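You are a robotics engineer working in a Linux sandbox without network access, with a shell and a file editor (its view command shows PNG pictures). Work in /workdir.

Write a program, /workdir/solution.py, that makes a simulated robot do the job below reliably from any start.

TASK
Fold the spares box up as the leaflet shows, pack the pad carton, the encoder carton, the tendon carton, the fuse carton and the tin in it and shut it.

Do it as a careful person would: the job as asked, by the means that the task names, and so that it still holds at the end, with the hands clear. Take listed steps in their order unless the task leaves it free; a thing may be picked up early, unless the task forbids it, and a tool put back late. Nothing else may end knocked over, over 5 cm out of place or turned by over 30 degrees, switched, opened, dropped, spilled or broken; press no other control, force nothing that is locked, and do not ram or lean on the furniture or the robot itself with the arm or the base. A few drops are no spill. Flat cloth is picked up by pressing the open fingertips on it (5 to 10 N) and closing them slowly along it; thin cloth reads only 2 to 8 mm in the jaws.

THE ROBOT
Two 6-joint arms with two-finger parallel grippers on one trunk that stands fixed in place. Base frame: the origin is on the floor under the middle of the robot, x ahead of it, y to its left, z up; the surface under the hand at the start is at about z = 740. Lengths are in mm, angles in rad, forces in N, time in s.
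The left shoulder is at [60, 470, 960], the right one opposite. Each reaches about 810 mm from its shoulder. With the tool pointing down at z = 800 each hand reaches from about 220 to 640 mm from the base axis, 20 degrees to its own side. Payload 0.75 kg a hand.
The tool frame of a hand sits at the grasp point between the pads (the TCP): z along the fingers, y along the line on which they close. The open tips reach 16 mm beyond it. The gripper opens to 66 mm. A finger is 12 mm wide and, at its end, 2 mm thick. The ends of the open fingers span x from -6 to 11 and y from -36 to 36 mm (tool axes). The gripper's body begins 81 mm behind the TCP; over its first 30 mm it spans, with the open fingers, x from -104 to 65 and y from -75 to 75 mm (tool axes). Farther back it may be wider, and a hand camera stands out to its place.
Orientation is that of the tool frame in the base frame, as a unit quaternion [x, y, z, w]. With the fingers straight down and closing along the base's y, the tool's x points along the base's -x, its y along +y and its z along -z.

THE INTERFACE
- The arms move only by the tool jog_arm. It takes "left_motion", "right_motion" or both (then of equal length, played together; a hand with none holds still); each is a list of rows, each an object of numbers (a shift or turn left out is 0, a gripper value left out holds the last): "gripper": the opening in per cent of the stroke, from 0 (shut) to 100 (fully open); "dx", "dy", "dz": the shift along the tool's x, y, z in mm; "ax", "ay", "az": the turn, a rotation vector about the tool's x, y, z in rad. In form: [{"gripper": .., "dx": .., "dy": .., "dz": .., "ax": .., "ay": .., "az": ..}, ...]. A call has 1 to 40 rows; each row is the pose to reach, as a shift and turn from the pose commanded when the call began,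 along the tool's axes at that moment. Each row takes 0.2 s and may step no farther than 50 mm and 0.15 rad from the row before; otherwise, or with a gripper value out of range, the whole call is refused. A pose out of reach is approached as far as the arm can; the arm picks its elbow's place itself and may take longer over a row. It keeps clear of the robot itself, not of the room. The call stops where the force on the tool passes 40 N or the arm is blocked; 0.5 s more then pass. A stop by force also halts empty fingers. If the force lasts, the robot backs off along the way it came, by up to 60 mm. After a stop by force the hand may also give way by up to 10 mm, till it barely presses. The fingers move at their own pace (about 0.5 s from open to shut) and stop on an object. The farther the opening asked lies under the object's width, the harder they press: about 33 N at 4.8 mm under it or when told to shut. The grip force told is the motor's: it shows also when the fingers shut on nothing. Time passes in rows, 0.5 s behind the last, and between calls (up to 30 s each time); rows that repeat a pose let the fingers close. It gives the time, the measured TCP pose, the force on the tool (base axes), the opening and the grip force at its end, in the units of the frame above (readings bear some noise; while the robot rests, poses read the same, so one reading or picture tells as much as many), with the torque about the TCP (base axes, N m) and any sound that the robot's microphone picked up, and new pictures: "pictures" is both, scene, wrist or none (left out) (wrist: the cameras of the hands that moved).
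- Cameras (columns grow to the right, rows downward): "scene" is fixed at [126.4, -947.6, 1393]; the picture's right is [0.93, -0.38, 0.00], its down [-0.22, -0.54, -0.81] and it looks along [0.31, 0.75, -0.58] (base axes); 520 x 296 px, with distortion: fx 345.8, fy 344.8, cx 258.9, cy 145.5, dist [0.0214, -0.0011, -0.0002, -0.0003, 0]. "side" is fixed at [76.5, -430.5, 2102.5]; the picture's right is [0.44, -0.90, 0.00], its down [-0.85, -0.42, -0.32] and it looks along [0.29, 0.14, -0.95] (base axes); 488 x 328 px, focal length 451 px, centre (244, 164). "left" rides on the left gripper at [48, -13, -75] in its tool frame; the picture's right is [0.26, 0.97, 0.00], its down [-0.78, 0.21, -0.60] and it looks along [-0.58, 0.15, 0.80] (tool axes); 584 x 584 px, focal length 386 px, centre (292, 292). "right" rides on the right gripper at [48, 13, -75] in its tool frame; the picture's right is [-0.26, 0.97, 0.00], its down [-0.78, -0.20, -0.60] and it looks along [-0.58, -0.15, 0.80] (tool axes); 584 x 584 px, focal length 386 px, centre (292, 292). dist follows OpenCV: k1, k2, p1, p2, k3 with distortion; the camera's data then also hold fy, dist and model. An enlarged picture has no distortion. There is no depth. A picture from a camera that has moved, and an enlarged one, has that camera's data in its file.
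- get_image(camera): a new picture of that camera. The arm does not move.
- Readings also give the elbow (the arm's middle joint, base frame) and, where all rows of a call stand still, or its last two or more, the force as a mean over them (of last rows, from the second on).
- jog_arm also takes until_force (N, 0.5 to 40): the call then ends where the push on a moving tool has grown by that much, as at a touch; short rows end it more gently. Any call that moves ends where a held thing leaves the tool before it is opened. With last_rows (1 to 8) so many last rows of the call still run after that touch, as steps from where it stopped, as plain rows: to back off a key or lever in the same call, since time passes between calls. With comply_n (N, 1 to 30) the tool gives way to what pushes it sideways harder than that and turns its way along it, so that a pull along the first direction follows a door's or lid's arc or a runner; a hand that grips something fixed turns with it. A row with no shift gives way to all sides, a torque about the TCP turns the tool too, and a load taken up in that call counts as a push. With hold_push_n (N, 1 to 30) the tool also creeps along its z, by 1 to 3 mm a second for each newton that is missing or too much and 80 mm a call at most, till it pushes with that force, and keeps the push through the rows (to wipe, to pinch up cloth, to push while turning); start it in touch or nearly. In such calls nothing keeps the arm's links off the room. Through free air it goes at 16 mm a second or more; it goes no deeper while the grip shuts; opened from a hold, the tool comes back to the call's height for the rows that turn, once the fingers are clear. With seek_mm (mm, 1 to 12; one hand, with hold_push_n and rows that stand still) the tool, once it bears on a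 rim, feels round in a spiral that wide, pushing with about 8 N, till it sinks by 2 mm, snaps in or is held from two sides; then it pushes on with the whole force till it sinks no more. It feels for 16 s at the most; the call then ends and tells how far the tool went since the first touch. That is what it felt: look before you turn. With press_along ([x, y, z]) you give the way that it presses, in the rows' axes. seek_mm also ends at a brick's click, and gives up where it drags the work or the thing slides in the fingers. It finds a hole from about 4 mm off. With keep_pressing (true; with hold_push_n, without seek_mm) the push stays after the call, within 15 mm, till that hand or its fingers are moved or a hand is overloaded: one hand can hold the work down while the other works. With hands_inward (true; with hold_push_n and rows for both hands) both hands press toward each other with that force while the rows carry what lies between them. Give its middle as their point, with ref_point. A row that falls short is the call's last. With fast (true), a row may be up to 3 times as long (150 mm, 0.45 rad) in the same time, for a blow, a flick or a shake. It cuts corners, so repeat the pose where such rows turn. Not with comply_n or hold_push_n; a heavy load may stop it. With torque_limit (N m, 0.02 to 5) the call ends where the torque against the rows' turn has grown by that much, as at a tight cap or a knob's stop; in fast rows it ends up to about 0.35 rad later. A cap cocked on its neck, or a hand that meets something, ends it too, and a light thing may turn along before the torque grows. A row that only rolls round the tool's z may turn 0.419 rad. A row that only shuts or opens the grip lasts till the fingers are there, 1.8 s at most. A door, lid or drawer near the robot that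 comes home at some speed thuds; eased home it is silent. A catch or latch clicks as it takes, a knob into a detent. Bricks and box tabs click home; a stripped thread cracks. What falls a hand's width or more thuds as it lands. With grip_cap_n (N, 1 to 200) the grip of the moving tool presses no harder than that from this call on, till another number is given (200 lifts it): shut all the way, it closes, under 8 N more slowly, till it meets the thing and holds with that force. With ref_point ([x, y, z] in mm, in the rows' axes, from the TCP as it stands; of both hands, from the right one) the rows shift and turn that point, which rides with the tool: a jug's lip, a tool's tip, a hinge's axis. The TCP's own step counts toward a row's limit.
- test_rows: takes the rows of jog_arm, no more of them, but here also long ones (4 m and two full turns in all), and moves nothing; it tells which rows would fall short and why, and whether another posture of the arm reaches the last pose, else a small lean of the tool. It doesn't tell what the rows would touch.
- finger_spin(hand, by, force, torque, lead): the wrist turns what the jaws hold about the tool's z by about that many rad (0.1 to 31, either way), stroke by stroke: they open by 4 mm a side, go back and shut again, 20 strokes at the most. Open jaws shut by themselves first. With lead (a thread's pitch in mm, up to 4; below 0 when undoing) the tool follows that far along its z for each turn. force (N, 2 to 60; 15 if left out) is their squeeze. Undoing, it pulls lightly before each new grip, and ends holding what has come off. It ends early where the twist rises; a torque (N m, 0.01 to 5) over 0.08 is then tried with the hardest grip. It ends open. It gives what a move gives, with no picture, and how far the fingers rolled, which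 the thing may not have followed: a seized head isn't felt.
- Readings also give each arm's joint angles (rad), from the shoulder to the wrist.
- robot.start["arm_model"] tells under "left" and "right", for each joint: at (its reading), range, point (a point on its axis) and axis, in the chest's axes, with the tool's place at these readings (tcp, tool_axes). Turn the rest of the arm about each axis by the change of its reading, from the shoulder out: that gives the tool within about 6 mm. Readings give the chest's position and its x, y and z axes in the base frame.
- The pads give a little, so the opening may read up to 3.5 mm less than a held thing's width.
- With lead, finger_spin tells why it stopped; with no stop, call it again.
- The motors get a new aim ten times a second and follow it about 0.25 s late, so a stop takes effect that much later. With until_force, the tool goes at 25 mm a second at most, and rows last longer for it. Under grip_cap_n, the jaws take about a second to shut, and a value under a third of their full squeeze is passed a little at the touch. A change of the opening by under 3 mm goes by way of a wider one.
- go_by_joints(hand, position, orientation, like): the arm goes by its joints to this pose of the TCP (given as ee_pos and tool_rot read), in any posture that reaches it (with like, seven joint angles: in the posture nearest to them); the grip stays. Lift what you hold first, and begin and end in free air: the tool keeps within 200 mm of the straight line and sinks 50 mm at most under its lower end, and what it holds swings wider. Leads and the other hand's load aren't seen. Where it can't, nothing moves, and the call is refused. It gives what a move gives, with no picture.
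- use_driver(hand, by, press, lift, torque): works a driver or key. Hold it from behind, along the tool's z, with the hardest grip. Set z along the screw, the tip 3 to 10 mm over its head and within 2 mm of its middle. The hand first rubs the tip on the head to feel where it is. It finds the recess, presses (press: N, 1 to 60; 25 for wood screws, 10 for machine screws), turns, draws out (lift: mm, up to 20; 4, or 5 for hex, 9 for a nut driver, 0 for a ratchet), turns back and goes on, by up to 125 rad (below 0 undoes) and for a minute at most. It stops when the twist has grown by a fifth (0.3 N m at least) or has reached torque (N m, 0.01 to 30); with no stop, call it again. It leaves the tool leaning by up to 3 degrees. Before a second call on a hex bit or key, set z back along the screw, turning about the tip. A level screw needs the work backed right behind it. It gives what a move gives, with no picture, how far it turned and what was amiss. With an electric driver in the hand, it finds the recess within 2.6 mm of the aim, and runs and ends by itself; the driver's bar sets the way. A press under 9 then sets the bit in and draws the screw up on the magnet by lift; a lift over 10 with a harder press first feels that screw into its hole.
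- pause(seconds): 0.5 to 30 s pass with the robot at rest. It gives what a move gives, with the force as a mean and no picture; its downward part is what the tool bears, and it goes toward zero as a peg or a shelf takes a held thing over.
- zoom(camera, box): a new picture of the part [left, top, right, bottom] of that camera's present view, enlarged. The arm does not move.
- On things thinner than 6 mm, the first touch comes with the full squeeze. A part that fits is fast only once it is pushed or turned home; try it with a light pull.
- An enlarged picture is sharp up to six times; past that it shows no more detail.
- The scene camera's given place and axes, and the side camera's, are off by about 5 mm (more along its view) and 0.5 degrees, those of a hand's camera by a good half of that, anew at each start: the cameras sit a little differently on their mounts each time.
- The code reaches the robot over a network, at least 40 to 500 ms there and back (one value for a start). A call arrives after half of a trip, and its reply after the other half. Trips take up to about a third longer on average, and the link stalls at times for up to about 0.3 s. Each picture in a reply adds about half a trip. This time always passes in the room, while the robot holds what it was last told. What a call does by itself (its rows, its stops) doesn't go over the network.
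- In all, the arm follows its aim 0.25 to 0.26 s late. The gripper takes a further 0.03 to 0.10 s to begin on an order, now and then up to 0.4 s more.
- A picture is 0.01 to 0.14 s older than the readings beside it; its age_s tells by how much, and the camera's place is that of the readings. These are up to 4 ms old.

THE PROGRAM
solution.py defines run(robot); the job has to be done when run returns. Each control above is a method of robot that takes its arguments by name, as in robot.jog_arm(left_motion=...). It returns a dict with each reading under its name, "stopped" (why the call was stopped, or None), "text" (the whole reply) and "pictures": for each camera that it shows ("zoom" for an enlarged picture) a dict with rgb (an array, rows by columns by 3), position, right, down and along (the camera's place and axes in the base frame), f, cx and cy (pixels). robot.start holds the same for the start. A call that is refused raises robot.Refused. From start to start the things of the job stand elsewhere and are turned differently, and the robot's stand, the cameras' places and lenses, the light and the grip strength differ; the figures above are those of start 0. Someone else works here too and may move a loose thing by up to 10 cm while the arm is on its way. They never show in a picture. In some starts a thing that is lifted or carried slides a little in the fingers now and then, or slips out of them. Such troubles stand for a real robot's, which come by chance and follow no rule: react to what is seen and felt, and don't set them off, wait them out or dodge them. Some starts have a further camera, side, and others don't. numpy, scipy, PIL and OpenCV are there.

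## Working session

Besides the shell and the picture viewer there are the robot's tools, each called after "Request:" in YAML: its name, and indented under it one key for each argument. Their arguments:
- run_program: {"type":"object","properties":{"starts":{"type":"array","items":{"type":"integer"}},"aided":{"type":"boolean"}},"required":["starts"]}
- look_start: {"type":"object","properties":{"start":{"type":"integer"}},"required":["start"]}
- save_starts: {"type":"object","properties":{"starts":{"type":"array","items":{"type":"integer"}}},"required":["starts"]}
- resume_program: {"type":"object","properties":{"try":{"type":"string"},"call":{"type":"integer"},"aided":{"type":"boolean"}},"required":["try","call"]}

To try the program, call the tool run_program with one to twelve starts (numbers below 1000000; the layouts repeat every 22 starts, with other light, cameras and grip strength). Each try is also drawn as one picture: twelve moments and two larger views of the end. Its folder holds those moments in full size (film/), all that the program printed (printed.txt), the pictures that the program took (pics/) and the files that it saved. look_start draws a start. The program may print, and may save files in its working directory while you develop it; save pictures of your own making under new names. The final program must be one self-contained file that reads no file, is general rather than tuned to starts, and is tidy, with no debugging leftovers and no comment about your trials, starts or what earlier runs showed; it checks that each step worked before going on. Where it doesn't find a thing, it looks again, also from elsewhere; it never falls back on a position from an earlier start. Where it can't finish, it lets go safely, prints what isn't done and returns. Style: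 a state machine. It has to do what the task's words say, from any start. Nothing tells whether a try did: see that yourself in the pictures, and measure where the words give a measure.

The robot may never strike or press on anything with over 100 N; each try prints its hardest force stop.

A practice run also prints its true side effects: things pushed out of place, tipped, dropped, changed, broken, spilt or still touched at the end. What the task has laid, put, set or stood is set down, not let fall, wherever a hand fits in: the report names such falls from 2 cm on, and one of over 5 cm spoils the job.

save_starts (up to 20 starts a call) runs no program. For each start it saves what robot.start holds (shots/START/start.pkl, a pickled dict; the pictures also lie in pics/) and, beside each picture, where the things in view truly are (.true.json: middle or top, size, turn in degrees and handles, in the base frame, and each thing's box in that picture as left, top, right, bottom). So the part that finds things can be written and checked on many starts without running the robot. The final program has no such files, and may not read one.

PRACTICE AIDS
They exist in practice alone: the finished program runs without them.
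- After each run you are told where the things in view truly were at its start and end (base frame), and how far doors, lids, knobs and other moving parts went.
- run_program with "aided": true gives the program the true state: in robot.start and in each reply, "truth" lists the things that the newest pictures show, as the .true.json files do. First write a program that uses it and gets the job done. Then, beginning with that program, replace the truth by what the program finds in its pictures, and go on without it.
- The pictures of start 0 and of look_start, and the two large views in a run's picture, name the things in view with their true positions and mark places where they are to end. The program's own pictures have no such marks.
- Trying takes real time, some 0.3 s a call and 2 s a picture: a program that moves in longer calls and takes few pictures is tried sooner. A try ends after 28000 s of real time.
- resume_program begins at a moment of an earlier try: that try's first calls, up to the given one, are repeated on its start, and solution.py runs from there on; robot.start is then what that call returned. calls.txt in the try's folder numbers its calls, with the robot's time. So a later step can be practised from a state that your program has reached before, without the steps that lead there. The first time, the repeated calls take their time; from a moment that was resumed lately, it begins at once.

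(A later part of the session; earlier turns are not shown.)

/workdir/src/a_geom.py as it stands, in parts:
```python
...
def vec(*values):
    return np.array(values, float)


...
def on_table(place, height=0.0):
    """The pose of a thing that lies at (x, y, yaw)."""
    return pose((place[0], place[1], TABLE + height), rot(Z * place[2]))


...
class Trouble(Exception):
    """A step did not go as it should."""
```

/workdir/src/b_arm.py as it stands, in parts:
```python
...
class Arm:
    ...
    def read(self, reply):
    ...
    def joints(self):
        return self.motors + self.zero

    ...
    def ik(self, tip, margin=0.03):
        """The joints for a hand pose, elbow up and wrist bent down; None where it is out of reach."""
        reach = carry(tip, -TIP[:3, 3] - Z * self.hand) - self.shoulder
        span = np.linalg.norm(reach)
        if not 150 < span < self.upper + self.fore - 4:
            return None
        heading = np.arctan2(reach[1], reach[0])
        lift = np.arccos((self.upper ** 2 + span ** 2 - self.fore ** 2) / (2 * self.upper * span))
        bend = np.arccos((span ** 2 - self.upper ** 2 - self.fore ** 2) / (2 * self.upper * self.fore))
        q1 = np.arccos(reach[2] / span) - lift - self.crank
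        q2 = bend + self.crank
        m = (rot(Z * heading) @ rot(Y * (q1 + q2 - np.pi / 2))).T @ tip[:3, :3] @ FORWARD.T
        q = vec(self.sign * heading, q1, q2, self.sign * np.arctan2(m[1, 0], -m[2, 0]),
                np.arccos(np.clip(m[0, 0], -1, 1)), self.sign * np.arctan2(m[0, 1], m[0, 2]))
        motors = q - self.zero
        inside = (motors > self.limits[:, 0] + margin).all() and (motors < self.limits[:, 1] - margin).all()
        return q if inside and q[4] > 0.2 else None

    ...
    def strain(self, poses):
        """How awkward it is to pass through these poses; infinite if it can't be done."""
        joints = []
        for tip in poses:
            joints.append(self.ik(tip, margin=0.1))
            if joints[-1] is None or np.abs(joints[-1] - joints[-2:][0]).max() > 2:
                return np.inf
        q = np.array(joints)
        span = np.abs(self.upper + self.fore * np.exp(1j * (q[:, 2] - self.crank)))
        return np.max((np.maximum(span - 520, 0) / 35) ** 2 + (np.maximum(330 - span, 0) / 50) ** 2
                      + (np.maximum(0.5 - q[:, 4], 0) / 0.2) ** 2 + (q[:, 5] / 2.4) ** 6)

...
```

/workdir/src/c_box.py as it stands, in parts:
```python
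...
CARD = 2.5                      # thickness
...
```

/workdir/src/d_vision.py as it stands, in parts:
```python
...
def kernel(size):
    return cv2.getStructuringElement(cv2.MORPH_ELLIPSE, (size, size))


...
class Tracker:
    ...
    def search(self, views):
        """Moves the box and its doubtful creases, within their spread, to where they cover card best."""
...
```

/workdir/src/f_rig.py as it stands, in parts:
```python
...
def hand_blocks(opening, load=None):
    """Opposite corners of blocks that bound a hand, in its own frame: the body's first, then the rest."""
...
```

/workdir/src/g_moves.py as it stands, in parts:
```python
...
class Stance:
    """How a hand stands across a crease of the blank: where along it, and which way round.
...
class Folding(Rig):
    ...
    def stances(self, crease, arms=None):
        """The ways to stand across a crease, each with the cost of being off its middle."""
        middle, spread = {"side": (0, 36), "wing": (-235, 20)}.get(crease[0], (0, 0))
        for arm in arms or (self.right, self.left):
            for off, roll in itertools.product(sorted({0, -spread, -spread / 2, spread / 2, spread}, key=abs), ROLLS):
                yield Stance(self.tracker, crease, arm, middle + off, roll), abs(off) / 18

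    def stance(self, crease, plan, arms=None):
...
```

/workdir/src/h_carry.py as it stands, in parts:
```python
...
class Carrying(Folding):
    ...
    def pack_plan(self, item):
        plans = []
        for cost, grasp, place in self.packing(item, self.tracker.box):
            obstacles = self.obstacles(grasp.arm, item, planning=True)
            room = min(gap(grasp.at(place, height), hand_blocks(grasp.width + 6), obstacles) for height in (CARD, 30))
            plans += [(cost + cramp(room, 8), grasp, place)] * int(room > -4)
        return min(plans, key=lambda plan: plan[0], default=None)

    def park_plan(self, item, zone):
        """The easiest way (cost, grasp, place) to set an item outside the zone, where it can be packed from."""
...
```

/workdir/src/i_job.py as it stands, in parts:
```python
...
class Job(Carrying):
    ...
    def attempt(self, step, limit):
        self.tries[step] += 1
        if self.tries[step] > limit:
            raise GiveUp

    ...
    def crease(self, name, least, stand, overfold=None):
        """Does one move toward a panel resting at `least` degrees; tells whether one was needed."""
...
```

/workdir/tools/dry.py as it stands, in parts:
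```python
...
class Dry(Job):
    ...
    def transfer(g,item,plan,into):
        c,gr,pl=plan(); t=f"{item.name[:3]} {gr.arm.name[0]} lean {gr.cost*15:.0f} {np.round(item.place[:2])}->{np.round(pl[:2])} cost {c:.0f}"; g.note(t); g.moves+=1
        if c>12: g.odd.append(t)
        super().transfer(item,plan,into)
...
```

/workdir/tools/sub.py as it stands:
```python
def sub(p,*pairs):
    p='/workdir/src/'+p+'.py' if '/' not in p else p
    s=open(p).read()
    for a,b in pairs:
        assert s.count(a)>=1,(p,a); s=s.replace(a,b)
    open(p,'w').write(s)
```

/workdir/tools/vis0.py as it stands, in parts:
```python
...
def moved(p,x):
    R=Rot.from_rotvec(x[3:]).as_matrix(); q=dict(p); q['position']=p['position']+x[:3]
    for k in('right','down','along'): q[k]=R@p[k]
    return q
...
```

```bash
cd /workdir && cat src/h_carry.py src/i_job.py src/z_dev.py
```

```text
# ---------------------------------------------------------------- carrying the cartons and the tin

LEANS = (0, 10, -10, 20, -20, 28, -28, 36, -36, 43, -43, 49, -49)


class Grasp:
    """A hand on an item: turned by `spin` from across its width, and leaning round its jaws' line."""

    def __init__(self, arm, item, spin, lean):
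        self.arm, self.item, self.spin = arm, item, np.radians(spin)
        self.width = item.size[0 if spin % 180 else 1]
        self.wide = min(STROKE, self.width + 22)
        self.hand = on_table((0, 0, self.spin), 11.5 - TABLE) @ hand_pose((0, 0, 0), -Z, Y) @ turn(Y, np.radians(lean)) @ pose(6 * Z)
        self.cost = abs(lean) / 15

    def at(self, place, height):
        return on_table(place, height) @ self.hand


class Carrying(Folding):
    """Finds the loose things, sets them aside, and lays them in the box."""

    def in_box(self, item):
        """The item's outline in the box frame."""
        return carry(np.linalg.inv(self.tracker.box), item.points())

    def lay(self, item, place):
        item.place = place
        item.base = CARD * self.table.footprint([self.tracker.box])[self.table.cells(place)] * (np.abs(self.in_box(item)[:, 1]).max() < 200)

    def spot(self, item, views):
        """Looks for an item all over the table; tells whether the views show it."""
        def allowed(places):
            fresh = [np.linalg.norm(places - place[:2], axis=-1) > 30 for place in item.refuted]
            return np.all([self.table.holds(places, 5)] + fresh, axis=0)

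        place, quality = item.find(views, (480, -40), 400, 4, allowed)
        if quality > 0.4:
            self.lay(item, place)
        return quality > 0.4

    def search(self, item):
        """Looks for an item from the scene's camera, then from more and more places of both hands."""
        item.place = None
        views = [self.view()]
        for arm in (self.left, self.right) * 3:
            self.make_way(arm)
            for centre in self.random.permutation([(330, 180), (560, 180), (450, -60)] if arm is self.left else [(500, -120), (450, -380)]):
                for q in self.viewpoints(arm, [vec(*centre, TABLE)], 12, (330, 430))[:1]:
                    self.fly(arm, arm.fk(q), margin=40)
                    views.append(self.view(arm))
                    if self.spot(item, views[-1:]):
                        return
            if self.spot(item, views):
                return
        raise Trouble(f"the {item.name} is nowhere to be seen")

    def sight(self, arm, item):
        """Corrects an item's place by a picture from where the hand is; tells by how far it was off."""
        view, guess = self.view(arm), item.place
        place, _ = item.find([view], guess[:2], 110, 3)
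        place, quality = item.find([view], place[:2], 8, 1.2)
        if quality < 0.5:
            item.refuted.append(guess)
            item.place = None
            raise Trouble(f"the {item.name} is not where it was")
        item.refuted = []
        place[2] = guess[2] + (0 if item.round else wrap(2 * (place[2] - guess[2])) / 2)
        self.lay(item, place)
        return np.abs((place - guess) * (1, 1, 60)).max()

    def grasps(self, item):
        """The ways in which an item can be picked up where it lies, with their costs, the easiest first."""
        spins = range(0, 360, 15) if item.round else (0, 180) if item.size[0] > 56 else (0, 90, 180, 270)
        found = []
        for arm in (self.left, self.right):
            obstacles = self.obstacles(arm, item, planning=True)
            for spin, lean in itertools.product(spins, LEANS):
                grasp = Grasp(arm, item, spin, lean)
                poses = [grasp.at(item.place, item.base + height) for height in (0, 65)]
                cost = arm.strain(poses) + grasp.cost + 2 * (grasp.width > 52)
                if cost < 30:
                    room = min(gap(hand, hand_blocks(grasp.wide), obstacles) for hand in poses)
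                    found += [(cost + cramp(room, 12), grasp)] * int(room > 1)
        return sorted(found, key=lambda entry: entry[0])

    def packing(self, item, box):
        """The easiest way (cost, grasp, place) to lay an item in its slot with the jaws across the box, if any."""
        plans, heading = [], np.arctan2(box[1, 0], box[0, 0])
        for cost, grasp in self.grasps(item):
            for jaws in (np.pi / 2, -np.pi / 2):
                yaw = jaws - grasp.spin
                if item.round or abs(np.sin(yaw - item.slot[2])) < 0.1:
                    place = vec(*carry(box, (*item.slot[:2], 0))[:2], heading + yaw)
                    plans.append((cost + grasp.arm.strain([grasp.at(place, height) for height in (CARD, 70)]), grasp, place))
        return sorted((plan for plan in plans if plan[0] < 30), key=lambda plan: plan[0])[:12]

    def pack_plan(self, item):
        plans = []
        for cost, grasp, place in self.packing(item, self.tracker.box):
            obstacles = self.obstacles(grasp.arm, item, planning=True)
            room = min(gap(grasp.at(place, height), hand_blocks(grasp.width + 6), obstacles) for height in (CARD, 30))
            plans += [(cost + cramp(room, 8), grasp, place)] * int(room > -4)
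        return min(plans, key=lambda plan: plan[0], default=None)

    def park_plan(self, item, zone):
        """The easiest way (cost, grasp, place) to set an item outside the zone, where it can be packed from."""
        table, here = self.table, item.place
        others = table.paint([each.points() for each in self.items if each is not item and each.place is not None])
        room = table.room(zone | cv2.dilate(others, kernel(7)))
        spots = table.GRID[::3, ::3][room[::3, ::3] >= item.size[1] / 2 + 5][:, :2]
        grasps, plans = self.grasps(item), []
        for arm in (self.left, self.right):
            far = np.linalg.norm(spots - arm.shoulder[:2], axis=1)
            toll = (np.maximum(np.abs(far - 440) - 70, 0) / 45) ** 2 + np.linalg.norm(spots - here[:2], axis=1) / 250
            toll += np.maximum(item.radius + 12 - room[table.cells(spots)], 0) / 12
            chosen = []
            for i in np.argsort(toll):
                if len(chosen) < 8 and all(np.linalg.norm(spots[i] - spots[k]) > 35 for k in chosen):
                    chosen.append(i)
            for cost, grasp in [entry for entry in grasps if entry[1].arm is arm][:5]:
                for i, twist in itertools.product(chosen, np.radians(np.arange(-180, 180, 20))):
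                    place = vec(*spots[i], here[2] + twist)
                    edge = room[table.cells(item.points(place))].min()
                    if edge >= 5:
                        total = cost + toll[i] + abs(twist) / 2 + arm.strain([grasp.at(place, 0)]) + cramp(edge)
                        plans += [(total, grasp, place)] * int(total < 60)
        best, station = None, on_table(self.station("lid"))
        for cost, grasp, place in sorted(plans, key=lambda plan: plan[0])[:40]:
            if best is None or cost < best[0] - 2:
                obstacles = self.obstacles(grasp.arm, item, planning=True)
                cost += grasp.arm.strain([grasp.at(place, 45)]) / 10
                cost += cramp(min(gap(grasp.at(place, h), hand_blocks(grasp.wide), obstacles) for h in (0, 45)), 12)
                item.place = place
                onward = self.packing(item, station)
                item.place = here
                cost += onward[0][0] / 4 if onward else 8
                best = (cost, grasp, place) if cost < (best[0] if best else np.inf) else best
        return best

    def transfer(self, item, plan, into_box):
        """Picks an item up and sets it down, as plan() has it once the item has been seen from close by."""
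        _, grasp, place = plan()
        arm = grasp.arm
        self.make_way(arm)
        self.fly(arm, grasp.at(item.place, item.base + 65), grasp.wide)
        if self.sight(arm, item) > 14:
            return
        self.move(arm, [grasp.at(item.place, item.base + 28)])
        self.settle(arm)
        self.move(arm, [grasp.at(item.place, item.base)], speed=60)
        self.grip(arm, 0, grip_cap_n=200)
        self.check_load(grasp)
        arm.load = carry(np.linalg.inv(grasp.hand), np.vstack([item.top, item.top * (1, 1, 0)]))
        self.move(arm, [grasp.at(item.place, 32)], speed=80)
        item.place, base = None, CARD * into_box
        self.fly(arm, grasp.at(place, 68 if into_box else 32), margin=11)
        self.check_load(grasp)
        self.settle(arm, 2)
        self.move(arm, [grasp.at(place, 26 if into_box else 10)], speed=70)
        self.settle(arm)
        self.move(arm, [grasp.at(place, base + 0.5)], speed=30)
        self.check_load(grasp)
        arm.load, item.place, item.base, item.packed = None, place, base, into_box
        self.grip(arm, min(STROKE, arm.width + (8 if into_box else 18)))
        self.lift(arm, 70)

    @staticmethod
    def check_load(grasp):
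        if not -7 < grasp.arm.width - grasp.width < 8:
            grasp.arm.load = None
            raise Trouble(f"the {grasp.item.name} is not in the jaws")
# ---------------------------------------------------------------- the job

class GiveUp(Exception):
    """A step has failed too often."""


class Job(Carrying):
    """The state machine. Each state checks whether its step is done and, if not, works on it; it gives the next state."""

    STEPS = {
        "get_ready": "finding the blank and the things", "fold_sides": "the side walls", "fold_ears": "the ears",
        "fold_front": "the front wall", "fold_lid_flaps": "the lid's wings and flap", "fold_back": "the back wall",
        "pack": "the packing", "shut": "shutting the lid",
    }

    def __init__(self, robot):
        super().__init__(robot)
        self.state = "get_ready"
        self.tries = collections.Counter()

    def run(self):
        lost = False
        try:
            while self.state:
                try:
                    if lost:
                        self.recover()
                    lost = False
                    self.state = getattr(self, self.state)()
                except Trouble as trouble:
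                    print(f"Trouble with {self.STEPS[self.state]}: {trouble}.")
                    self.attempt(self.state, 8)
                    lost = True
            print("The box is folded, packed and shut.")
        except GiveUp:
            steps = list(self.STEPS.values())[list(self.STEPS).index(self.state):]
            print("Not done: " + "; ".join(steps) + ".")
        try:
            self.withdraw()
        except Trouble as trouble:
            print(f"The hands could not be drawn clear: {trouble}.")

    def attempt(self, step, limit):
        self.tries[step] += 1
        if self.tries[step] > limit:
            raise GiveUp

    def withdraw(self):
        """Sets down what a hand carries, lets go of the card, and takes both hands up and away."""
        for arm in (self.left, self.right):
            if arm.told is None:
                self.anchor(arm)
            if arm.load is not None:
                height = carry(arm.pose, arm.load)[:, 2].min() - TABLE
                with contextlib.suppress(Trouble):
                    self.move(arm, [shifted(arm.pose, -Z * height)], speed=30, free=False, until_force=12)
                arm.load = None
            if clearance(arm.pose, hand_blocks(arm.width), self.obstacles(arm)) < 30:
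                here = arm.pose
                self.follow(arm, [(here, min(STROKE, arm.width + 20 * (not arm.busy or arm.width > 1)))] * 3, grip_cap_n=200)
                for way in (Z * 70 - here[:3, 2] * 30, -here[:3, 2] * 80, Z * 50):
                    if arm.ik(shifted(here, way)) is not None:
                        self.move(arm, [shifted(here, way)], speed=70)
                        break
            arm.busy = False
        for arm in (self.left, self.right):
            self.rest(arm, margin=40)

    def recover(self):
        self.withdraw()
        if self.state != "get_ready":
            self.survey()

    # ---- where the box is worked on

    def station(self, work):
        """The place at which the arms reach all they need to, and the fingers find the table beside the blank."""
        front = {"near side": 152, "tray": 100, "lid": 142}[work]
        return vec(max(357, self.table.front + front), min(-42, self.table.end - 228), 0)

    def misplaced(self, station):
        off = self.tracker.place - station
        return not (-12 < off[0] < 25 and -30 < off[1] < 14 and abs(off[2]) < 0.16)

    def zone(self, station):
        """The cells that the blank and the fingers beside it need, here, at the stations and on the way."""
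        boxes = [blend(self.tracker.box, on_table(station), share) for share in np.linspace(0, 1, 9)]
        stations = [on_table(self.station(work)) for work in ("tray", "lid")]
        apron = [carry(box, [(-30, 190, 0), (30, 190, 0), (20, 228, 0), (-20, 228, 0)]) for box in stations]
        return self.table.footprint(boxes + stations) | self.table.paint(apron)

    def clear_table(self, station):
        """Sets aside one thing that is in the way; tells whether there was one."""
        for item in self.items:
            if item.place is None:
                self.attempt(("search", item.name), 6)
                self.search(item)
        zone = self.zone(station)
        near = cv2.dilate(zone, kernel(7))
        blocking = [item for item in self.items if not item.packed and near[self.table.cells(item.points())].any()]
        for item in sorted(blocking, key=lambda item: (self.grasps(item) + [(np.inf,)])[0][0]):
            for margin in (11, 7):
                plan = self.park_plan(item, cv2.dilate(zone, kernel(margin)))
                if plan:
                    self.attempt(("park", item.name), 8)
                    self.transfer(item, lambda: plan, False)
                    return True
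        return False

    def bring(self, station):
        """Does one move toward having the box at the station; tells whether one was needed."""
        if not self.misplaced(station) or self.tries[self.state, "slide"] > 3:
            return False
        if not self.clear_table(station):
            self.tries[self.state, "slide"] += 1
            for arm in (self.left, self.right):
                self.unhold(arm)
            self.inspect(self.slide(station))
        return True

    def crease(self, name, least, stand, overfold=None):
        """Does one move toward a panel resting at `least` degrees; tells whether one was needed."""
        angle = self.angle(name)
        if angle >= least - 2.5 * self.tries[name, "over"]:
            return False
        self.attempt(name, 10)
        if angle < 16:
            arm = self.tip_up(name)
        elif angle < 57 or not overfold:
            arm = self.stand(name, stand)
        else:
            arm = self.overfold(name, overfold)
            self.tries[name, "over"] += 1
        self.inspect(arm)
        return True

    # ---- the states

    def get_ready(self):
        views = self.calibrate()
        for item in self.items:
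            self.spot(item, views)
        return "fold_sides"

    def fold_sides(self):
        near, far = SIDES
        station = self.station("near side" if self.angle(near) < 40 else "tray")
        if max(map(self.angle, SIDES)) < 40:
            if not self.clear_table(station):
                supported = self.table.holds(carry(self.tracker.box, [(-140, y, 0) for y in (-40, 40)]), 8).all()
                self.crease(near if supported and self.angle(far) < 5 else far, 40, 135)
            return self.state
        if self.bring(station) or any(self.crease(side, 81, 135, 148) for side in SIDES):
            return self.state
        return "fold_ears"

    def fold_ears(self):
        ears = [ear for ear in EARS if self.angle(ear) < 78 - 4 * self.tries[ear]]
        if not ears:
            self.unhold(self.right)
            return "fold_front"
        if self.bring(self.station("tray")):
            return self.state
        arm, helper = (self.left, self.right) if ears[0][2] > 0 else (self.right, self.left)
        self.unhold(arm)
        if not helper.busy:
            self.hold(helper, -122 * ears[0][2], 20, 7)
        self.attempt(ears[0], 4)
        self.fold_ear(arm, ears[0])
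        self.inspect(arm)
        return self.state

    def fold_front(self):
        if self.angle("front") > 85 and self.angle("rim") + self.angle("inner") > 168:
            return "fold_lid_flaps"
        if self.bring(self.station("tray")):
            return self.state
        if self.angle("front") < 20 and self.angle("inner") < 14:
            self.attempt("inner", 6)
            self.tip_up("inner", [self.left])
        else:
            self.attempt("front", 7)
            if not self.right.busy:
                self.hold(self.right, -38, 16, 8)
            if self.angle("front") < 20:
                self.lift_front()
            else:
                self.roll_front()
        self.inspect(self.left)
        return self.state

    def fold_lid_flaps(self):
        if (self.bring(self.station("lid")) or any(self.crease(wing, 87, 120, 162) for wing in WINGS)
                or self.crease("flap", 50, 105)):
            return self.state
        return "fold_back"

    def fold_back(self):
        if self.elevation() > 14:
            return "pack"
        if not self.bring(self.station("lid")):
            self.attempt("back", 4)
            self.raise_back()
            self.inspect(self.right)
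        return self.state

    def pack(self):
        waiting = [item for item in self.items if not item.packed]
        if not waiting:
            return "shut" if self.check_contents() else self.state
        item = waiting[0]
        self.attempt(("pack", item.name), 8)
        if item.place is None:
            self.search(item)
        plan = self.pack_plan(item)
        into_box = plan is not None
        plan = plan or self.park_plan(item, cv2.dilate(self.zone(self.tracker.place), kernel(11)))
        if plan:
            self.transfer(item, lambda: plan, into_box)
        return self.state

    def check_contents(self):
        """Looks into the box; tells whether all the things lie in it."""
        arm = self.left
        self.make_way(arm)
        self.tracker.loosen(6)
        steep = [q for q in self.viewpoints(arm, [self.tracker.box[:3, 3]], 60, (230, 300))
                 if np.linalg.norm((arm.fk(q) @ self.cameras[arm.name].mount - self.tracker.box)[:2, 3]) < 75]
        self.vantage(arm, steep, 0.2)
        view = self.look(arm)
        for item in self.items:
            item.place, quality = item.find([view], self.tracker.place[:2], 70, 2)
            if quality < 0.4:
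                item.place, item.packed = None, False
        return all(item.packed for item in self.items)

    def shut(self):
        lid = self.angle("back") + self.angle("lid")
        if lid > 173 - 2 * self.tries["press"] and not self.right.busy:
            return None
        if lid > 164:
            self.attempt("press", 4)
            self.press_lid()
        elif self.right.busy:
            self.attempt("tuck", 6)
            self.tuck_flap()
        elif self.elevation() < 12:
            return "fold_back"
        else:
            self.attempt("lift", 4)
            self.lift_lid()
        self.inspect(self.left)
        return self.state


def run(robot):
    Job(robot).run()
# ---------------------------------------------------------------- DEV ONLY
import pickle, base64, zlib, traceback, time as _time
np.set_printoptions(suppress=True, linewidth=250, precision=1)
STOP_AT = None; VERBOSE = (); SNAP = None
TN={('side',1):'left side',('side',-1):'right side','inner':'inner wall','rim':'wall top','front':'front wall','back':'back wall','lid':'lid','flap':'lid flap',('wing',1):'left lid wing',('wing',-1):'right lid wing',
    ('ear',1,1):'left front ear',('ear',-1,1):'right front ear',('ear',1,-1):'left back ear',('ear',-1,-1):'right back ear'}
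def short(c): return c if isinstance(c,str) else c[0][0]+''.join('+' if k>0 else '-' for k in c[1:])
def say(*a):
    with open('say.txt', 'a') as f: print(*a, file=f)

class Spy:
    def __init__(s, robot, n0=0):
        s._r = robot; s.start = robot.start; s.Refused = robot.Refused; s.n = n0; s.log = []; s.truth = {}; s.fresh = {}; s.t = 0; s.job = None; s.last = {}
        s.note(robot.start)
    def note(s, r):
        s.fresh = {t['name'].replace('spares box ', ''): t for t in r.get('truth') or []}
        s.truth.update(s.fresh); s.t = r.get('time_s', s.t); s.last.update({k: v for k, v in r.items() if k not in ('pictures', 'truth')})
    def __getattr__(s, name):
        f = getattr(s._r, name)
        def g(**kw):
            r = f(**kw); s.n += 1; s.note(r)
            if r.get('stopped'): say('  STOP', s.n, r['stopped'][:150])
            for l in r['text'].split('\n'):
                if l.startswith('heard') or 'out of reach' in l: say('  ', s.n, l[:200])
            return r
        return g

class DevJob(Job):
    op = ''
    def truebox(g):
        b = g.robot.truth.get('spares box'); return vec(b['centre'][0], b['centre'][1], wrap(np.radians(b['yaw'] + 180))) if b else None
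    def true_angles(g):
        return {c: g.robot.fresh[n]['now'] for c, n in TN.items() if 'now' in g.robot.fresh.get(n, {})}
    def status(g):
        T = g.true_angles(); A = g.tracker.angles; S = dict(zip(CREASES, np.degrees(g.tracker.spread[3:17]))); tb = g.truebox()
        s = ' '.join(f"{short(c)}={A[c]:.0f}" + (f"~{S[c]:.0f}" if S[c] > 2.5 else '') + (f"({T[c]:.0f})" if c in T and abs(T[c] - A[c]) > 1.5 else '') for c in CREASES if abs(A[c]) > 2.5 or abs(T.get(c, 0)) > 2.5)
        tilt = g.robot.fresh.get('spares box', {}).get('tilt')
        return f"box {g.tracker.place * (1, 1, 57.3)}" + (f" err {(g.tracker.place - tb) * (1, 1, 57.3)}" if tb is not None else '') + (f' TILT {tilt}' if tilt and tilt > 1 else '') + ' ' + s
    def fit(g, views, search=True):
        before = g.tracker.x.copy(), g.tracker.cov.astype(np.float32); ok = super().fit(views, search); mis = [g.tracker.mismatch(v) for v in views]
        g.robot.log.append(dict(n=g.robot.n, views=[(v.camera, v.n, getattr(v, 'motors', None)) for v in views], search=search, before=before, after=g.tracker.x.copy(), mis=mis, truth=g.true_angles(), box=g.truebox(), op=g.op))
        say(f"   {g.robot.n} look {''.join(v.camera[0] for v in views)} mis={mis}", g.status()); return ok
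    def view(g, arm=None, picture=None):
        v = super().view(arm, picture); v.n = 0 if picture else g.robot.n; return v
    def sight(g, arm, item):
        off = super().sight(arm, item); t = g.robot.truth.get(item.name)
        say(f"   {g.robot.n} sight {item.name} {item.place * (1, 1, 57.3)} base {item.base} off {off:.0f}", '' if not t else f"err {item.place[:2] - t['centre'][:2]} {(np.degrees(item.place[2]) - t['yaw'] + 90) % 180 - 90:.0f}"); return off
    def tell(g, arm, tag=''):
        B = np.linalg.inv(g.tracker.box); p = B @ arm.pose; a = B @ arm.aimed; r = g.robot.last; b = g.robot.fresh.get('spares box', {})
        say(f"     {g.robot.n} {arm.name[0]} {tag} at {p[:3, 3]} d {(p - a)[:3, 3]} w={arm.width}/{arm.opening:.0f} g={r.get(arm.name + '_grasp_force')} |", ' '.join(f'{short(c)}={v:.0f}' for c, v in g.true_angles().items() if abs(v) > 2.5), b.get('centre', ''), b.get('tilt', ''))
    def play(g, arm, track, free=True, **options):
        try: super().play(arm, track, free, **options)
        finally:
            if g.op in VERBOSE or 'all' in VERBOSE: g.tell(arm, 'free' if free else '')
    def snap(g):
        d = {k: v for k, v in g.__dict__.items() if k not in ('robot', 'cameras', 'left', 'right', 'tracker', 'table', 'items')}
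        items = [{k: v for k, v in i.__dict__.items() if k in ('place', 'base', 'packed', 'refuted')} for i in g.items]
        pickle.dump(dict(n=g.robot.n, own=d, items=items, start=g.robot.start0, **{k: getattr(g, k).__dict__ for k in ('left', 'right', 'tracker', 'table')}), open(f'snap_{g.robot.n:03d}_{g.state}.pkl', 'wb'))
        pickle.dump(g.robot.log, open('log.pkl', 'wb'))

def _state(name):
    def f(g):
        g.snap()
        if STOP_AT and STOP_AT(g): raise SystemExit
        return getattr(Job, name)(g)
    return f
def _op(name):
    def f(g, *a, **k):
        say(f"{g.robot.n} t={g.robot.t:.0f} {g.state} {name}", *[x.name if hasattr(x, 'name') else x for x in a if not callable(x) and not isinstance(x, list)])
        old, g.op = g.op, name
        try: return getattr(Job, name)(g, *a, **k)
        except Trouble as e: say('  TROUBLE', g.robot.n, name, e); raise
        finally: g.op = old
    return f
for _n in Job.STEPS: setattr(DevJob, _n, _state(_n))
for _n in 'calibrate survey withdraw search transfer hold tip_up stand overfold slide fold_ear lift_front roll_front raise_back lift_lid tuck_flap press_lid check_contents'.split(): setattr(DevJob, _n, _op(_n))

def experiment(g): g.run()

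def run(robot):
    st = pickle.loads(zlib.decompress(base64.b64decode(SNAP))) if SNAP else None
    spy = Spy(robot, st['n'] if st else 0); now = spy.start
    if st: spy.start = st['start']
    spy.start0 = {k: v for k, v in spy.start.items() if k not in ('truth', 'text')}
    spy.start0['pictures'] = {k: dict(p, rgb=np.zeros((584, 584, 3), np.uint8) if k in ('left', 'right') else None) for k, p in spy.start['pictures'].items()}
    if not st: open('start0.z', 'wb').write(zlib.compress(pickle.dumps(spy.start0)))
    spy.start0['pictures'] = {k: dict(p, rgb=None) for k, p in spy.start0['pictures'].items()}
    if st: spy.start = dict(spy.start, pictures={k: dict(p, rgb=np.zeros((584, 584, 3), np.uint8)) for k, p in spy.start['pictures'].items()})
    g = DevJob(spy)
    if st:
        g.__dict__.update(st['own'])
        for k in ('left', 'right', 'tracker', 'table'): getattr(g, k).__dict__.update(st[k])
        for i, d in zip(g.items, st['items']): i.__dict__.update(d)
    t0 = _time.time()
    try: experiment(g)
    except SystemExit: pass
    except Exception: say('\n'.join(l for l in traceback.format_exc().split('\n') if '~~' not in l and '^^' not in l)[-900:])
    finally:
        g.snap(); say('END', g.robot.n, g.state, f't={g.robot.t:.0f} real={_time.time() - t0:.0f} cpu={_time.process_time():.0f}', g.status())
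```

```bash
cd /workdir; cat tools/dry.py; cat b build.py tools/lib.py tools/lay.py
```

```text
# kinematic dry run: dry.py [-v] layouts...
exec(open('/workdir/tools/lay.py').read())
import traceback
V='-v' in sys.argv
class Fake:
    class Refused(Exception): pass
    def __init__(s,S): s.start=start(S)
class Dry(Job):
    rows=0; worst=0
    def note(g,*a):
        if V: print('  ',*a)
    def call(g,*a,**k): return {}
    def anchor(g,arm): arm.told=arm.tcp
    def play(g,arm,track,free=True,**o):
        arm.told=arm.tcp; g.rows+=len(track)+2.5; arm.goal,arm.opening,_=track[-1]; arm.motors=arm.goal.copy(); arm.width=max(arm.opening,2)
    def check_card(g,arm): pass
    def check_load(g,grasp): grasp.arm.width=grasp.width
    def look(g,arm):
        g.rows+=12; k=g.tracker; k.reset(k.BOX,k.x[k.BOX],WANTED[k.BOX]/2)
        for c in ('front','rim','inner'):
            if g.angle('rim')>30: k.expect('front',89.5,1); k.expect('rim',78,1); k.expect('inner',102,1)
        if g.op=='tuck_flap': k.expect('lid',80,1)
    def sight(g,arm,item): g.rows+=12; return 0
    def survey(g): pass
    def check_contents(g): return True
    def easiest(g,plans):
        plans=list(plans); c=super().easiest(plans); p=[p for p in plans if p[0] is c][0]; st=p[1].strain(p[2]); room=min(gap(h,BODY,g.obstacles(p[1],planning=True)) for h in p[2])
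        s=c[0] if isinstance(c,tuple) else c
        t=f"{g.op} {p[1].name[0]} {(s.crease,s.station,round(s.roll)) if isinstance(s,Stance) else ''} {c[1] if isinstance(c,tuple) else ''} strain {st:.1f} room {room:.0f}"
        g.note(t)
        if st>4 or room<8: g.odd.append(t)
        return c
    def transfer(g,item,plan,into):
        c,gr,pl=plan(); t=f"{item.name[:3]} {gr.arm.name[0]} lean {gr.cost*15:.0f} {np.round(item.place[:2])}->{np.round(pl[:2])} cost {c:.0f}"; g.note(t); g.moves+=1
        if c>12: g.odd.append(t)
        super().transfer(item,plan,into)
    def get_ready(g):
        st=g.robot.start; T=g.T; t=T['spares box']; k=g.tracker; k.reset(k.PLACE,(*t['centre'][:2],wrap(np.radians(t['yaw']+180))),(1,1,.005)); k.reset(k.RIG,0,np.r_[[1e-4]*12,[.1,.1,.1,1e-4,1e-4,1e-4]*2,[6,6,6,.008,.008,.008]])
        v=g.view(picture=st['pictures']['scene']); k.fit([v],False); g.table.note(v,k.box)
        for a in (g.left,g.right):
            try: g.table.note(g.view(a,st['pictures'][a.name]),k.box)
            except Trouble: pass
        k.fix_rig()
        for it in g.items: g.lay(it,vec(*T[it.name]['centre'][:2],np.radians(T[it.name]['yaw'])))
        for a in (g.right,g.left): g.rest(a,margin=60)
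        return 'fold_sides'
def _op(name):
    def f(g,*a,**k): g.op=name; return getattr(Job,name)(g,*a,**k)
    return f
for n in 'hold tip_up stand overfold slide fold_ear lift_front roll_front raise_back lift_lid tuck_flap press_lid'.split(): setattr(Dry,n,_op(n))
for S in [int(a) for a in sys.argv[1:] if a!='-v'] or range(22):
    g=Dry(Fake(S)); g.T=truth(S); g.odd=[]; g.moves=0; g.op=''; t0=time.time(); print('==',S,end=' ')
    try: g.run()
    except Exception: print(traceback.format_exc()[-700:])
    print(f'   t={g.rows/5:.0f} cpu={time.time()-t0:.0f} moves={g.moves}',' ; '.join(g.odd))
#!/bin/bash
# ./b ex/p.py [run call]
cd /workdir
if [ -n "$2" ]; then ./build.py $1 $(ls runs/$2*/snap_$(printf %03d $3)_*.pkl | head -1); else ./build.py $1; fi
#!/usr/bin/env python3
"""build.py [experiment.py [snapshot.pkl]] -> solution.py"""
import sys,glob,base64,zlib
s=''.join(open(f).read().rstrip('\n')+'\n\n\n' for f in sorted(glob.glob('/workdir/src/[a-y]_*.py')))
if len(sys.argv)>1:
    s+=open('/workdir/src/z_dev.py').read()+open(sys.argv[1]).read()
    s+='\nSNAP = '+(repr(base64.b64encode(zlib.compress(open(sys.argv[2],'rb').read()))) if len(sys.argv)>2 else 'None')+'\n'
open('/workdir/solution.py','w').write(s.rstrip('\n')+'\n'); compile(s,'s','exec'); print(len(s.splitlines()),'lines')
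import sys,time,pickle,glob,os; sys.path.insert(0,'/workdir/tools')
for _f in sorted(glob.glob('/workdir/src/[a-y]_*.py')): exec(compile(open(_f).read(),_f,'exec'))

np.set_printoptions(suppress=True,linewidth=220,precision=2)
exec(open('/workdir/tools/lib.py').read())
import json
def truth(S):
    out={}
    for f in glob.glob(f'/workdir/shots/{S}/pics/*.true.json'):
        for t in json.load(open(f))['things']: out[t['name']]=t
    return out
def start(S): return pickle.load(open(f'/workdir/shots/{S}/start.pkl','rb'))
```

View /workdir/start0/pics/000_scene.png

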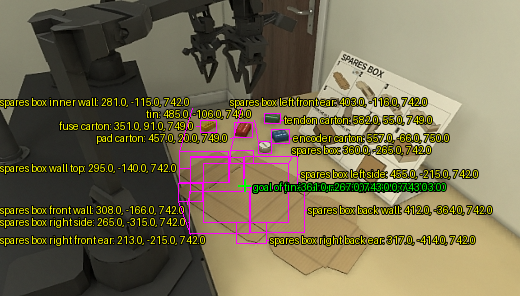

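```bash
cd /workdir && export OMP_NUM_THREADS=1 OPENBLAS_NUM_THREADS=1 && python3 - <<'E'
exec(open('/workdir/tools/sub.py').read())
sub('b_arm',("inside = (motors > self.limits[:, 0] + margin).all() and (motors < self.limits[:, 1] - margin).all()",
 "margin = margin * vec(1, 0.25, 1, 1, 1, 1)\n        inside = (motors > self.limits[:, 0] + margin).all() and (motors < self.limits[:, 1] - margin).all()"))
sub('g_moves',("""        middle, spread = {"side": (0, 36), "wing": (-235, 20)}.get(crease[0], (0, 0))
        for arm in arms or (self.right, self.left):
            for off, roll in itertools.product(sorted({0, -spread, -spread / 2, spread / 2, spread}, key=abs), ROLLS):
                yield Stance(self.tracker, crease, arm, middle + off, roll), abs(off) / 18
""","""        middle, offs = {"side": (0, (18, 36, 52, 66)), "wing": (-235, (10, 20))}.get(crease[0], (0, ()))
        for arm in arms or (self.right, self.left):
            for off, roll in itertools.product([0] + [off * sign for off in offs for sign in (1, -1)], ROLLS):
                yield Stance(self.tracker, crease, arm, middle + off, roll), (off / 25) ** 2
"""))
sub('h_carry',("""    def transfer(self, item, plan, into_box):
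        \"\"\"Picks an item up and sets it down, as plan() has it once the item has been seen from close by.\"\"\"
        _, grasp, place = plan()
        arm = grasp.arm
""","""    def transfer(self, grasp, place, into_box):
        \"\"\"Picks an item up and sets it down at the place, unless a close look shows that it has moved.\"\"\"
        arm, item = grasp.arm, grasp.item
"""))
sub('i_job',("self.transfer(item, lambda: plan, False)","self.transfer(*plan[1:], False)"),
("""        item = waiting[0]
        self.attempt(("pack", item.name), 8)
        if item.place is None:
            self.search(item)
        plan = self.pack_plan(item)
        into_box = plan is not None
        plan = plan or self.park_plan(item, cv2.dilate(self.zone(self.tracker.place), kernel(11)))
        if plan:
            self.transfer(item, lambda: plan, into_box)
        return self.state
""","""        self.find_items()
        zone = cv2.dilate(self.zone(self.tracker.place), kernel(7))
        for into_box, item in itertools.product((True, False), waiting):
            plan = self.pack_plan(item) if into_box else self.park_plan(item, zone)
            if plan:
                self.attempt(("pack", item.name), 8)
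                self.transfer(*plan[1:], into_box)
                return self.state
        raise Trouble("no hand can take " + " or ".join("the " + item.name for item in waiting))
"""),
("""    def clear_table(self, station):
        \"\"\"Sets aside one thing that is in the way; tells whether there was one.\"\"\"
        for item in self.items:
            if item.place is None:
                self.attempt(("search", item.name), 6)
                self.search(item)
""","""    def find_items(self):
        for item in self.items:
            if item.place is None:
                self.attempt(("search", item.name), 6)
                self.search(item)

    def clear_table(self, station):
        \"\"\"Sets aside one thing that is in the way; tells whether there was one.\"\"\"
        self.find_items()
"""))
s=open('/workdir/tools/dry.py').read()
s=s.replace("""def transfer(g,item,plan,into):
        c,gr,pl=plan(); t=""","""def transfer(g,gr,pl,into):
        item=gr.item; c=gr.arm.strain([gr.at(item.place,0)])+gr.arm.strain([gr.at(pl,0)]); t=""").replace("super().transfer(item,plan,into)","super().transfer(gr,pl,into)")
open('/workdir/tools/dry.py','w').write(s)
E
(python3 tools/dry.py 4 16 18 > out/d1.txt &  python3 tools/dry.py 10 0 14 > out/d2.txt; wait); cat out/d1.txt out/d2.txt
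```

```text
== 4 Trouble with the packing: the left hand can't reach [367. 301. 793.].
Trouble with the packing: the left hand can't reach [367. 301. 793.].
Trouble with the packing: the left hand can't reach [367. 301. 793.].
Trouble with the packing: the left hand can't reach [367. 301. 793.].
Trouble with the packing: the left hand can't reach [367. 301. 793.].
Trouble with the packing: the left hand can't reach [367. 301. 793.].
Trouble with the packing: the left hand can't reach [367. 301. 793.].
Trouble with the packing: the left hand can't reach [367. 301. 793.].
Not done: the packing; shutting the lid.
   t=688 cpu=10 moves=11 tip_up r (('side', -1), -52, 3) 30 strain 4.5 room 60 ; stand r (('side', -1), -18, 0) 105 strain 4.0 room 60 ; stand r (('side', 1), -18, 3) 135 strain 3.2 room 8
== 16 The box is folded, packed and shut.
   t=758 cpu=9 moves=6 stand r (('side', 1), -18, 3) 135 strain 3.2 room 8
== 18 The box is folded, packed and shut.
   t=830 cpu=12 moves=10 stand r (('side', 1), -18, 3) 135 strain 3.2 room 8
== 10 The box is folded, packed and shut.
   t=777 cpu=10 moves=8 stand r (('side', 1), -18, 3) 135 strain 3.2 room 8
== 0 The box is folded, packed and shut.
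   t=798 cpu=11 moves=9 stand r (('side', 1), -18, 3) 135 strain 3.2 room 8
== 14 The box is folded, packed and shut.
   t=772 cpu=11 moves=8 
```

```bash
cd /workdir && export OMP_NUM_THREADS=1 OPENBLAS_NUM_THREADS=1 && python3 - <<'E'
exec(open('/workdir/tools/sub.py').read())
sub('b_arm',("""            joints.append(self.ik(tip, margin=0.1))
            if joints[-1] is None or np.abs(joints[-1] - joints[-2:][0]).max() > 2:
                return np.inf
""","""            joints.append(self.ik(tip, margin=0.1))
            if joints[-1] is None or joints[-1][4] < 0.28 or np.abs(joints[-1] - joints[-2:][0]).max() > 2:
                return np.inf
"""))
sub('h_carry',("""                poses = [grasp.at(item.place, item.base + height) for height in (0, 65)]
                cost = arm.strain(poses) + grasp.cost + 2 * (grasp.width > 52)
                if cost < 30:
                    room = min(gap(hand, hand_blocks(grasp.wide), obstacles) for hand in poses)
""","""                poses = grasp.descent(item.place)
                cost = arm.strain(poses) + grasp.cost + 2 * (grasp.width > 52)
                if cost < 30:
                    room = min(gap(hand, hand_blocks(grasp.wide), obstacles) for hand in poses[::2])
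"""),
("""        return on_table(place, height) @ self.hand
""","""        return on_table(place, height) @ self.hand

    def descent(self, place):
        return [self.at(place, height) for height in (0, 35, 70)]
"""),
("grasp.arm.strain([grasp.at(place, height) for height in (CARD, 70)])","grasp.arm.strain(grasp.descent(place))"),
("cost += grasp.arm.strain([grasp.at(place, 45)]) / 10","cost += grasp.arm.strain(grasp.descent(place)) / 10"))
E
(python3 tools/dry.py 0 1 2 3 4 5 6 7 8 9 10 > out/d1.txt &  python3 tools/dry.py 11 12 13 14 15 16 17 18 19 20 21 > out/d2.txt; wait); cat out/d1.txt out/d2.txt | cut -c1-260
```

```text
== 0 The box is folded, packed and shut.
   t=798 cpu=13 moves=9 stand r (('side', 1), -18, 3) 135 strain 3.2 room 8
== 1 The box is folded, packed and shut.
   t=766 cpu=10 moves=7 stand r (('side', 1), -18, 3) 135 strain 3.2 room 8
== 2 The box is folded, packed and shut.
   t=767 cpu=10 moves=8 stand r (('side', 1), -18, 3) 135 strain 3.2 room 8
== 3 The box is folded, packed and shut.
   t=787 cpu=10 moves=8 stand r (('side', 1), -18, 3) 135 strain 3.2 room 8
== 4 The box is folded, packed and shut.
   t=780 cpu=11 moves=8 tip_up r (('side', -1), -52, 3) 30 strain 4.5 room 60 ; stand r (('side', -1), -18, 0) 105 strain 4.0 room 60 ; stand r (('side', 1), -18, 3) 135 strain 3.2 room 8
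== 5 The box is folded, packed and shut.
   t=821 cpu=11 moves=8 slide r (('side', 1), -18, 3) 1 strain 4.3 room 51
== 6 The box is folded, packed and shut.
   t=788 cpu=9 moves=9 
== 7 The box is folded, packed and shut.
   t=764 cpu=10 moves=8 stand r (('side', 1), -18, 3) 135 strain 3.2 room 8
== 8 The box is folded, packed and shut.
   t=852 cpu=12 moves=10 slide r (('side', 1), -18, 3) 1 strain 4.2 room 52
== 9 The box is folded, packed and shut.
   t=784 cpu=12 moves=8 tip_up r (('side', -1), 0, 3) 38 strain 4.2 room 60 ; stand r (('side', 1), -18, 3) 135 strain 3.2 room 8
== 10 The box is folded, packed and shut.
   t=777 cpu=11 moves=8 stand r (('side', 1), -18, 3) 135 strain 3.2 room 8
== 11 The box is folded, packed and shut.
   t=780 cpu=12 moves=8 stand r (('side', 1), -18, 3) 135 strain 3.2 room 8
== 12 The box is folded, packed and shut.
   t=789 cpu=11 moves=8 
== 13 The box is folded, packed and shut.
   t=794 cpu=11 moves=9 
== 14 The box is folded, packed and shut.
   t=772 cpu=10 moves=8 
== 15 The box is folded, packed and shut.
   t=798 cpu=10 moves=9 stand r (('side', 1), -18, 3) 135 strain 3.2 room 8
== 16 The box is folded, packed and shut.
   t=758 cpu=9 moves=6 stand r (('side', 1), -18, 3) 135 strain 3.2 room 8
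== 17 The box is folded, packed and shut.
   t=755 cpu=9 moves=6 stand r (('side', 1), -18, 3) 135 strain 3.2 room 8
== 18 The box is folded, packed and shut.
   t=830 cpu=13 moves=10 stand r (('side', 1), -18, 3) 135 strain 3.2 room 8
== 19 The box is folded, packed and shut.
   t=750 cpu=10 moves=7 stand r (('side', 1), -18, 3) 135 strain 3.2 room 8
== 20 The box is folded, packed and shut.
   t=823 cpu=14 moves=10 stand r (('side', 1), -18, 3) 135 strain 3.2 room 8
== 21 The box is folded, packed and shut.
   t=757 cpu=12 moves=7 stand r (('side', 1), -18, 3) 135 strain 3.2 room 8
```

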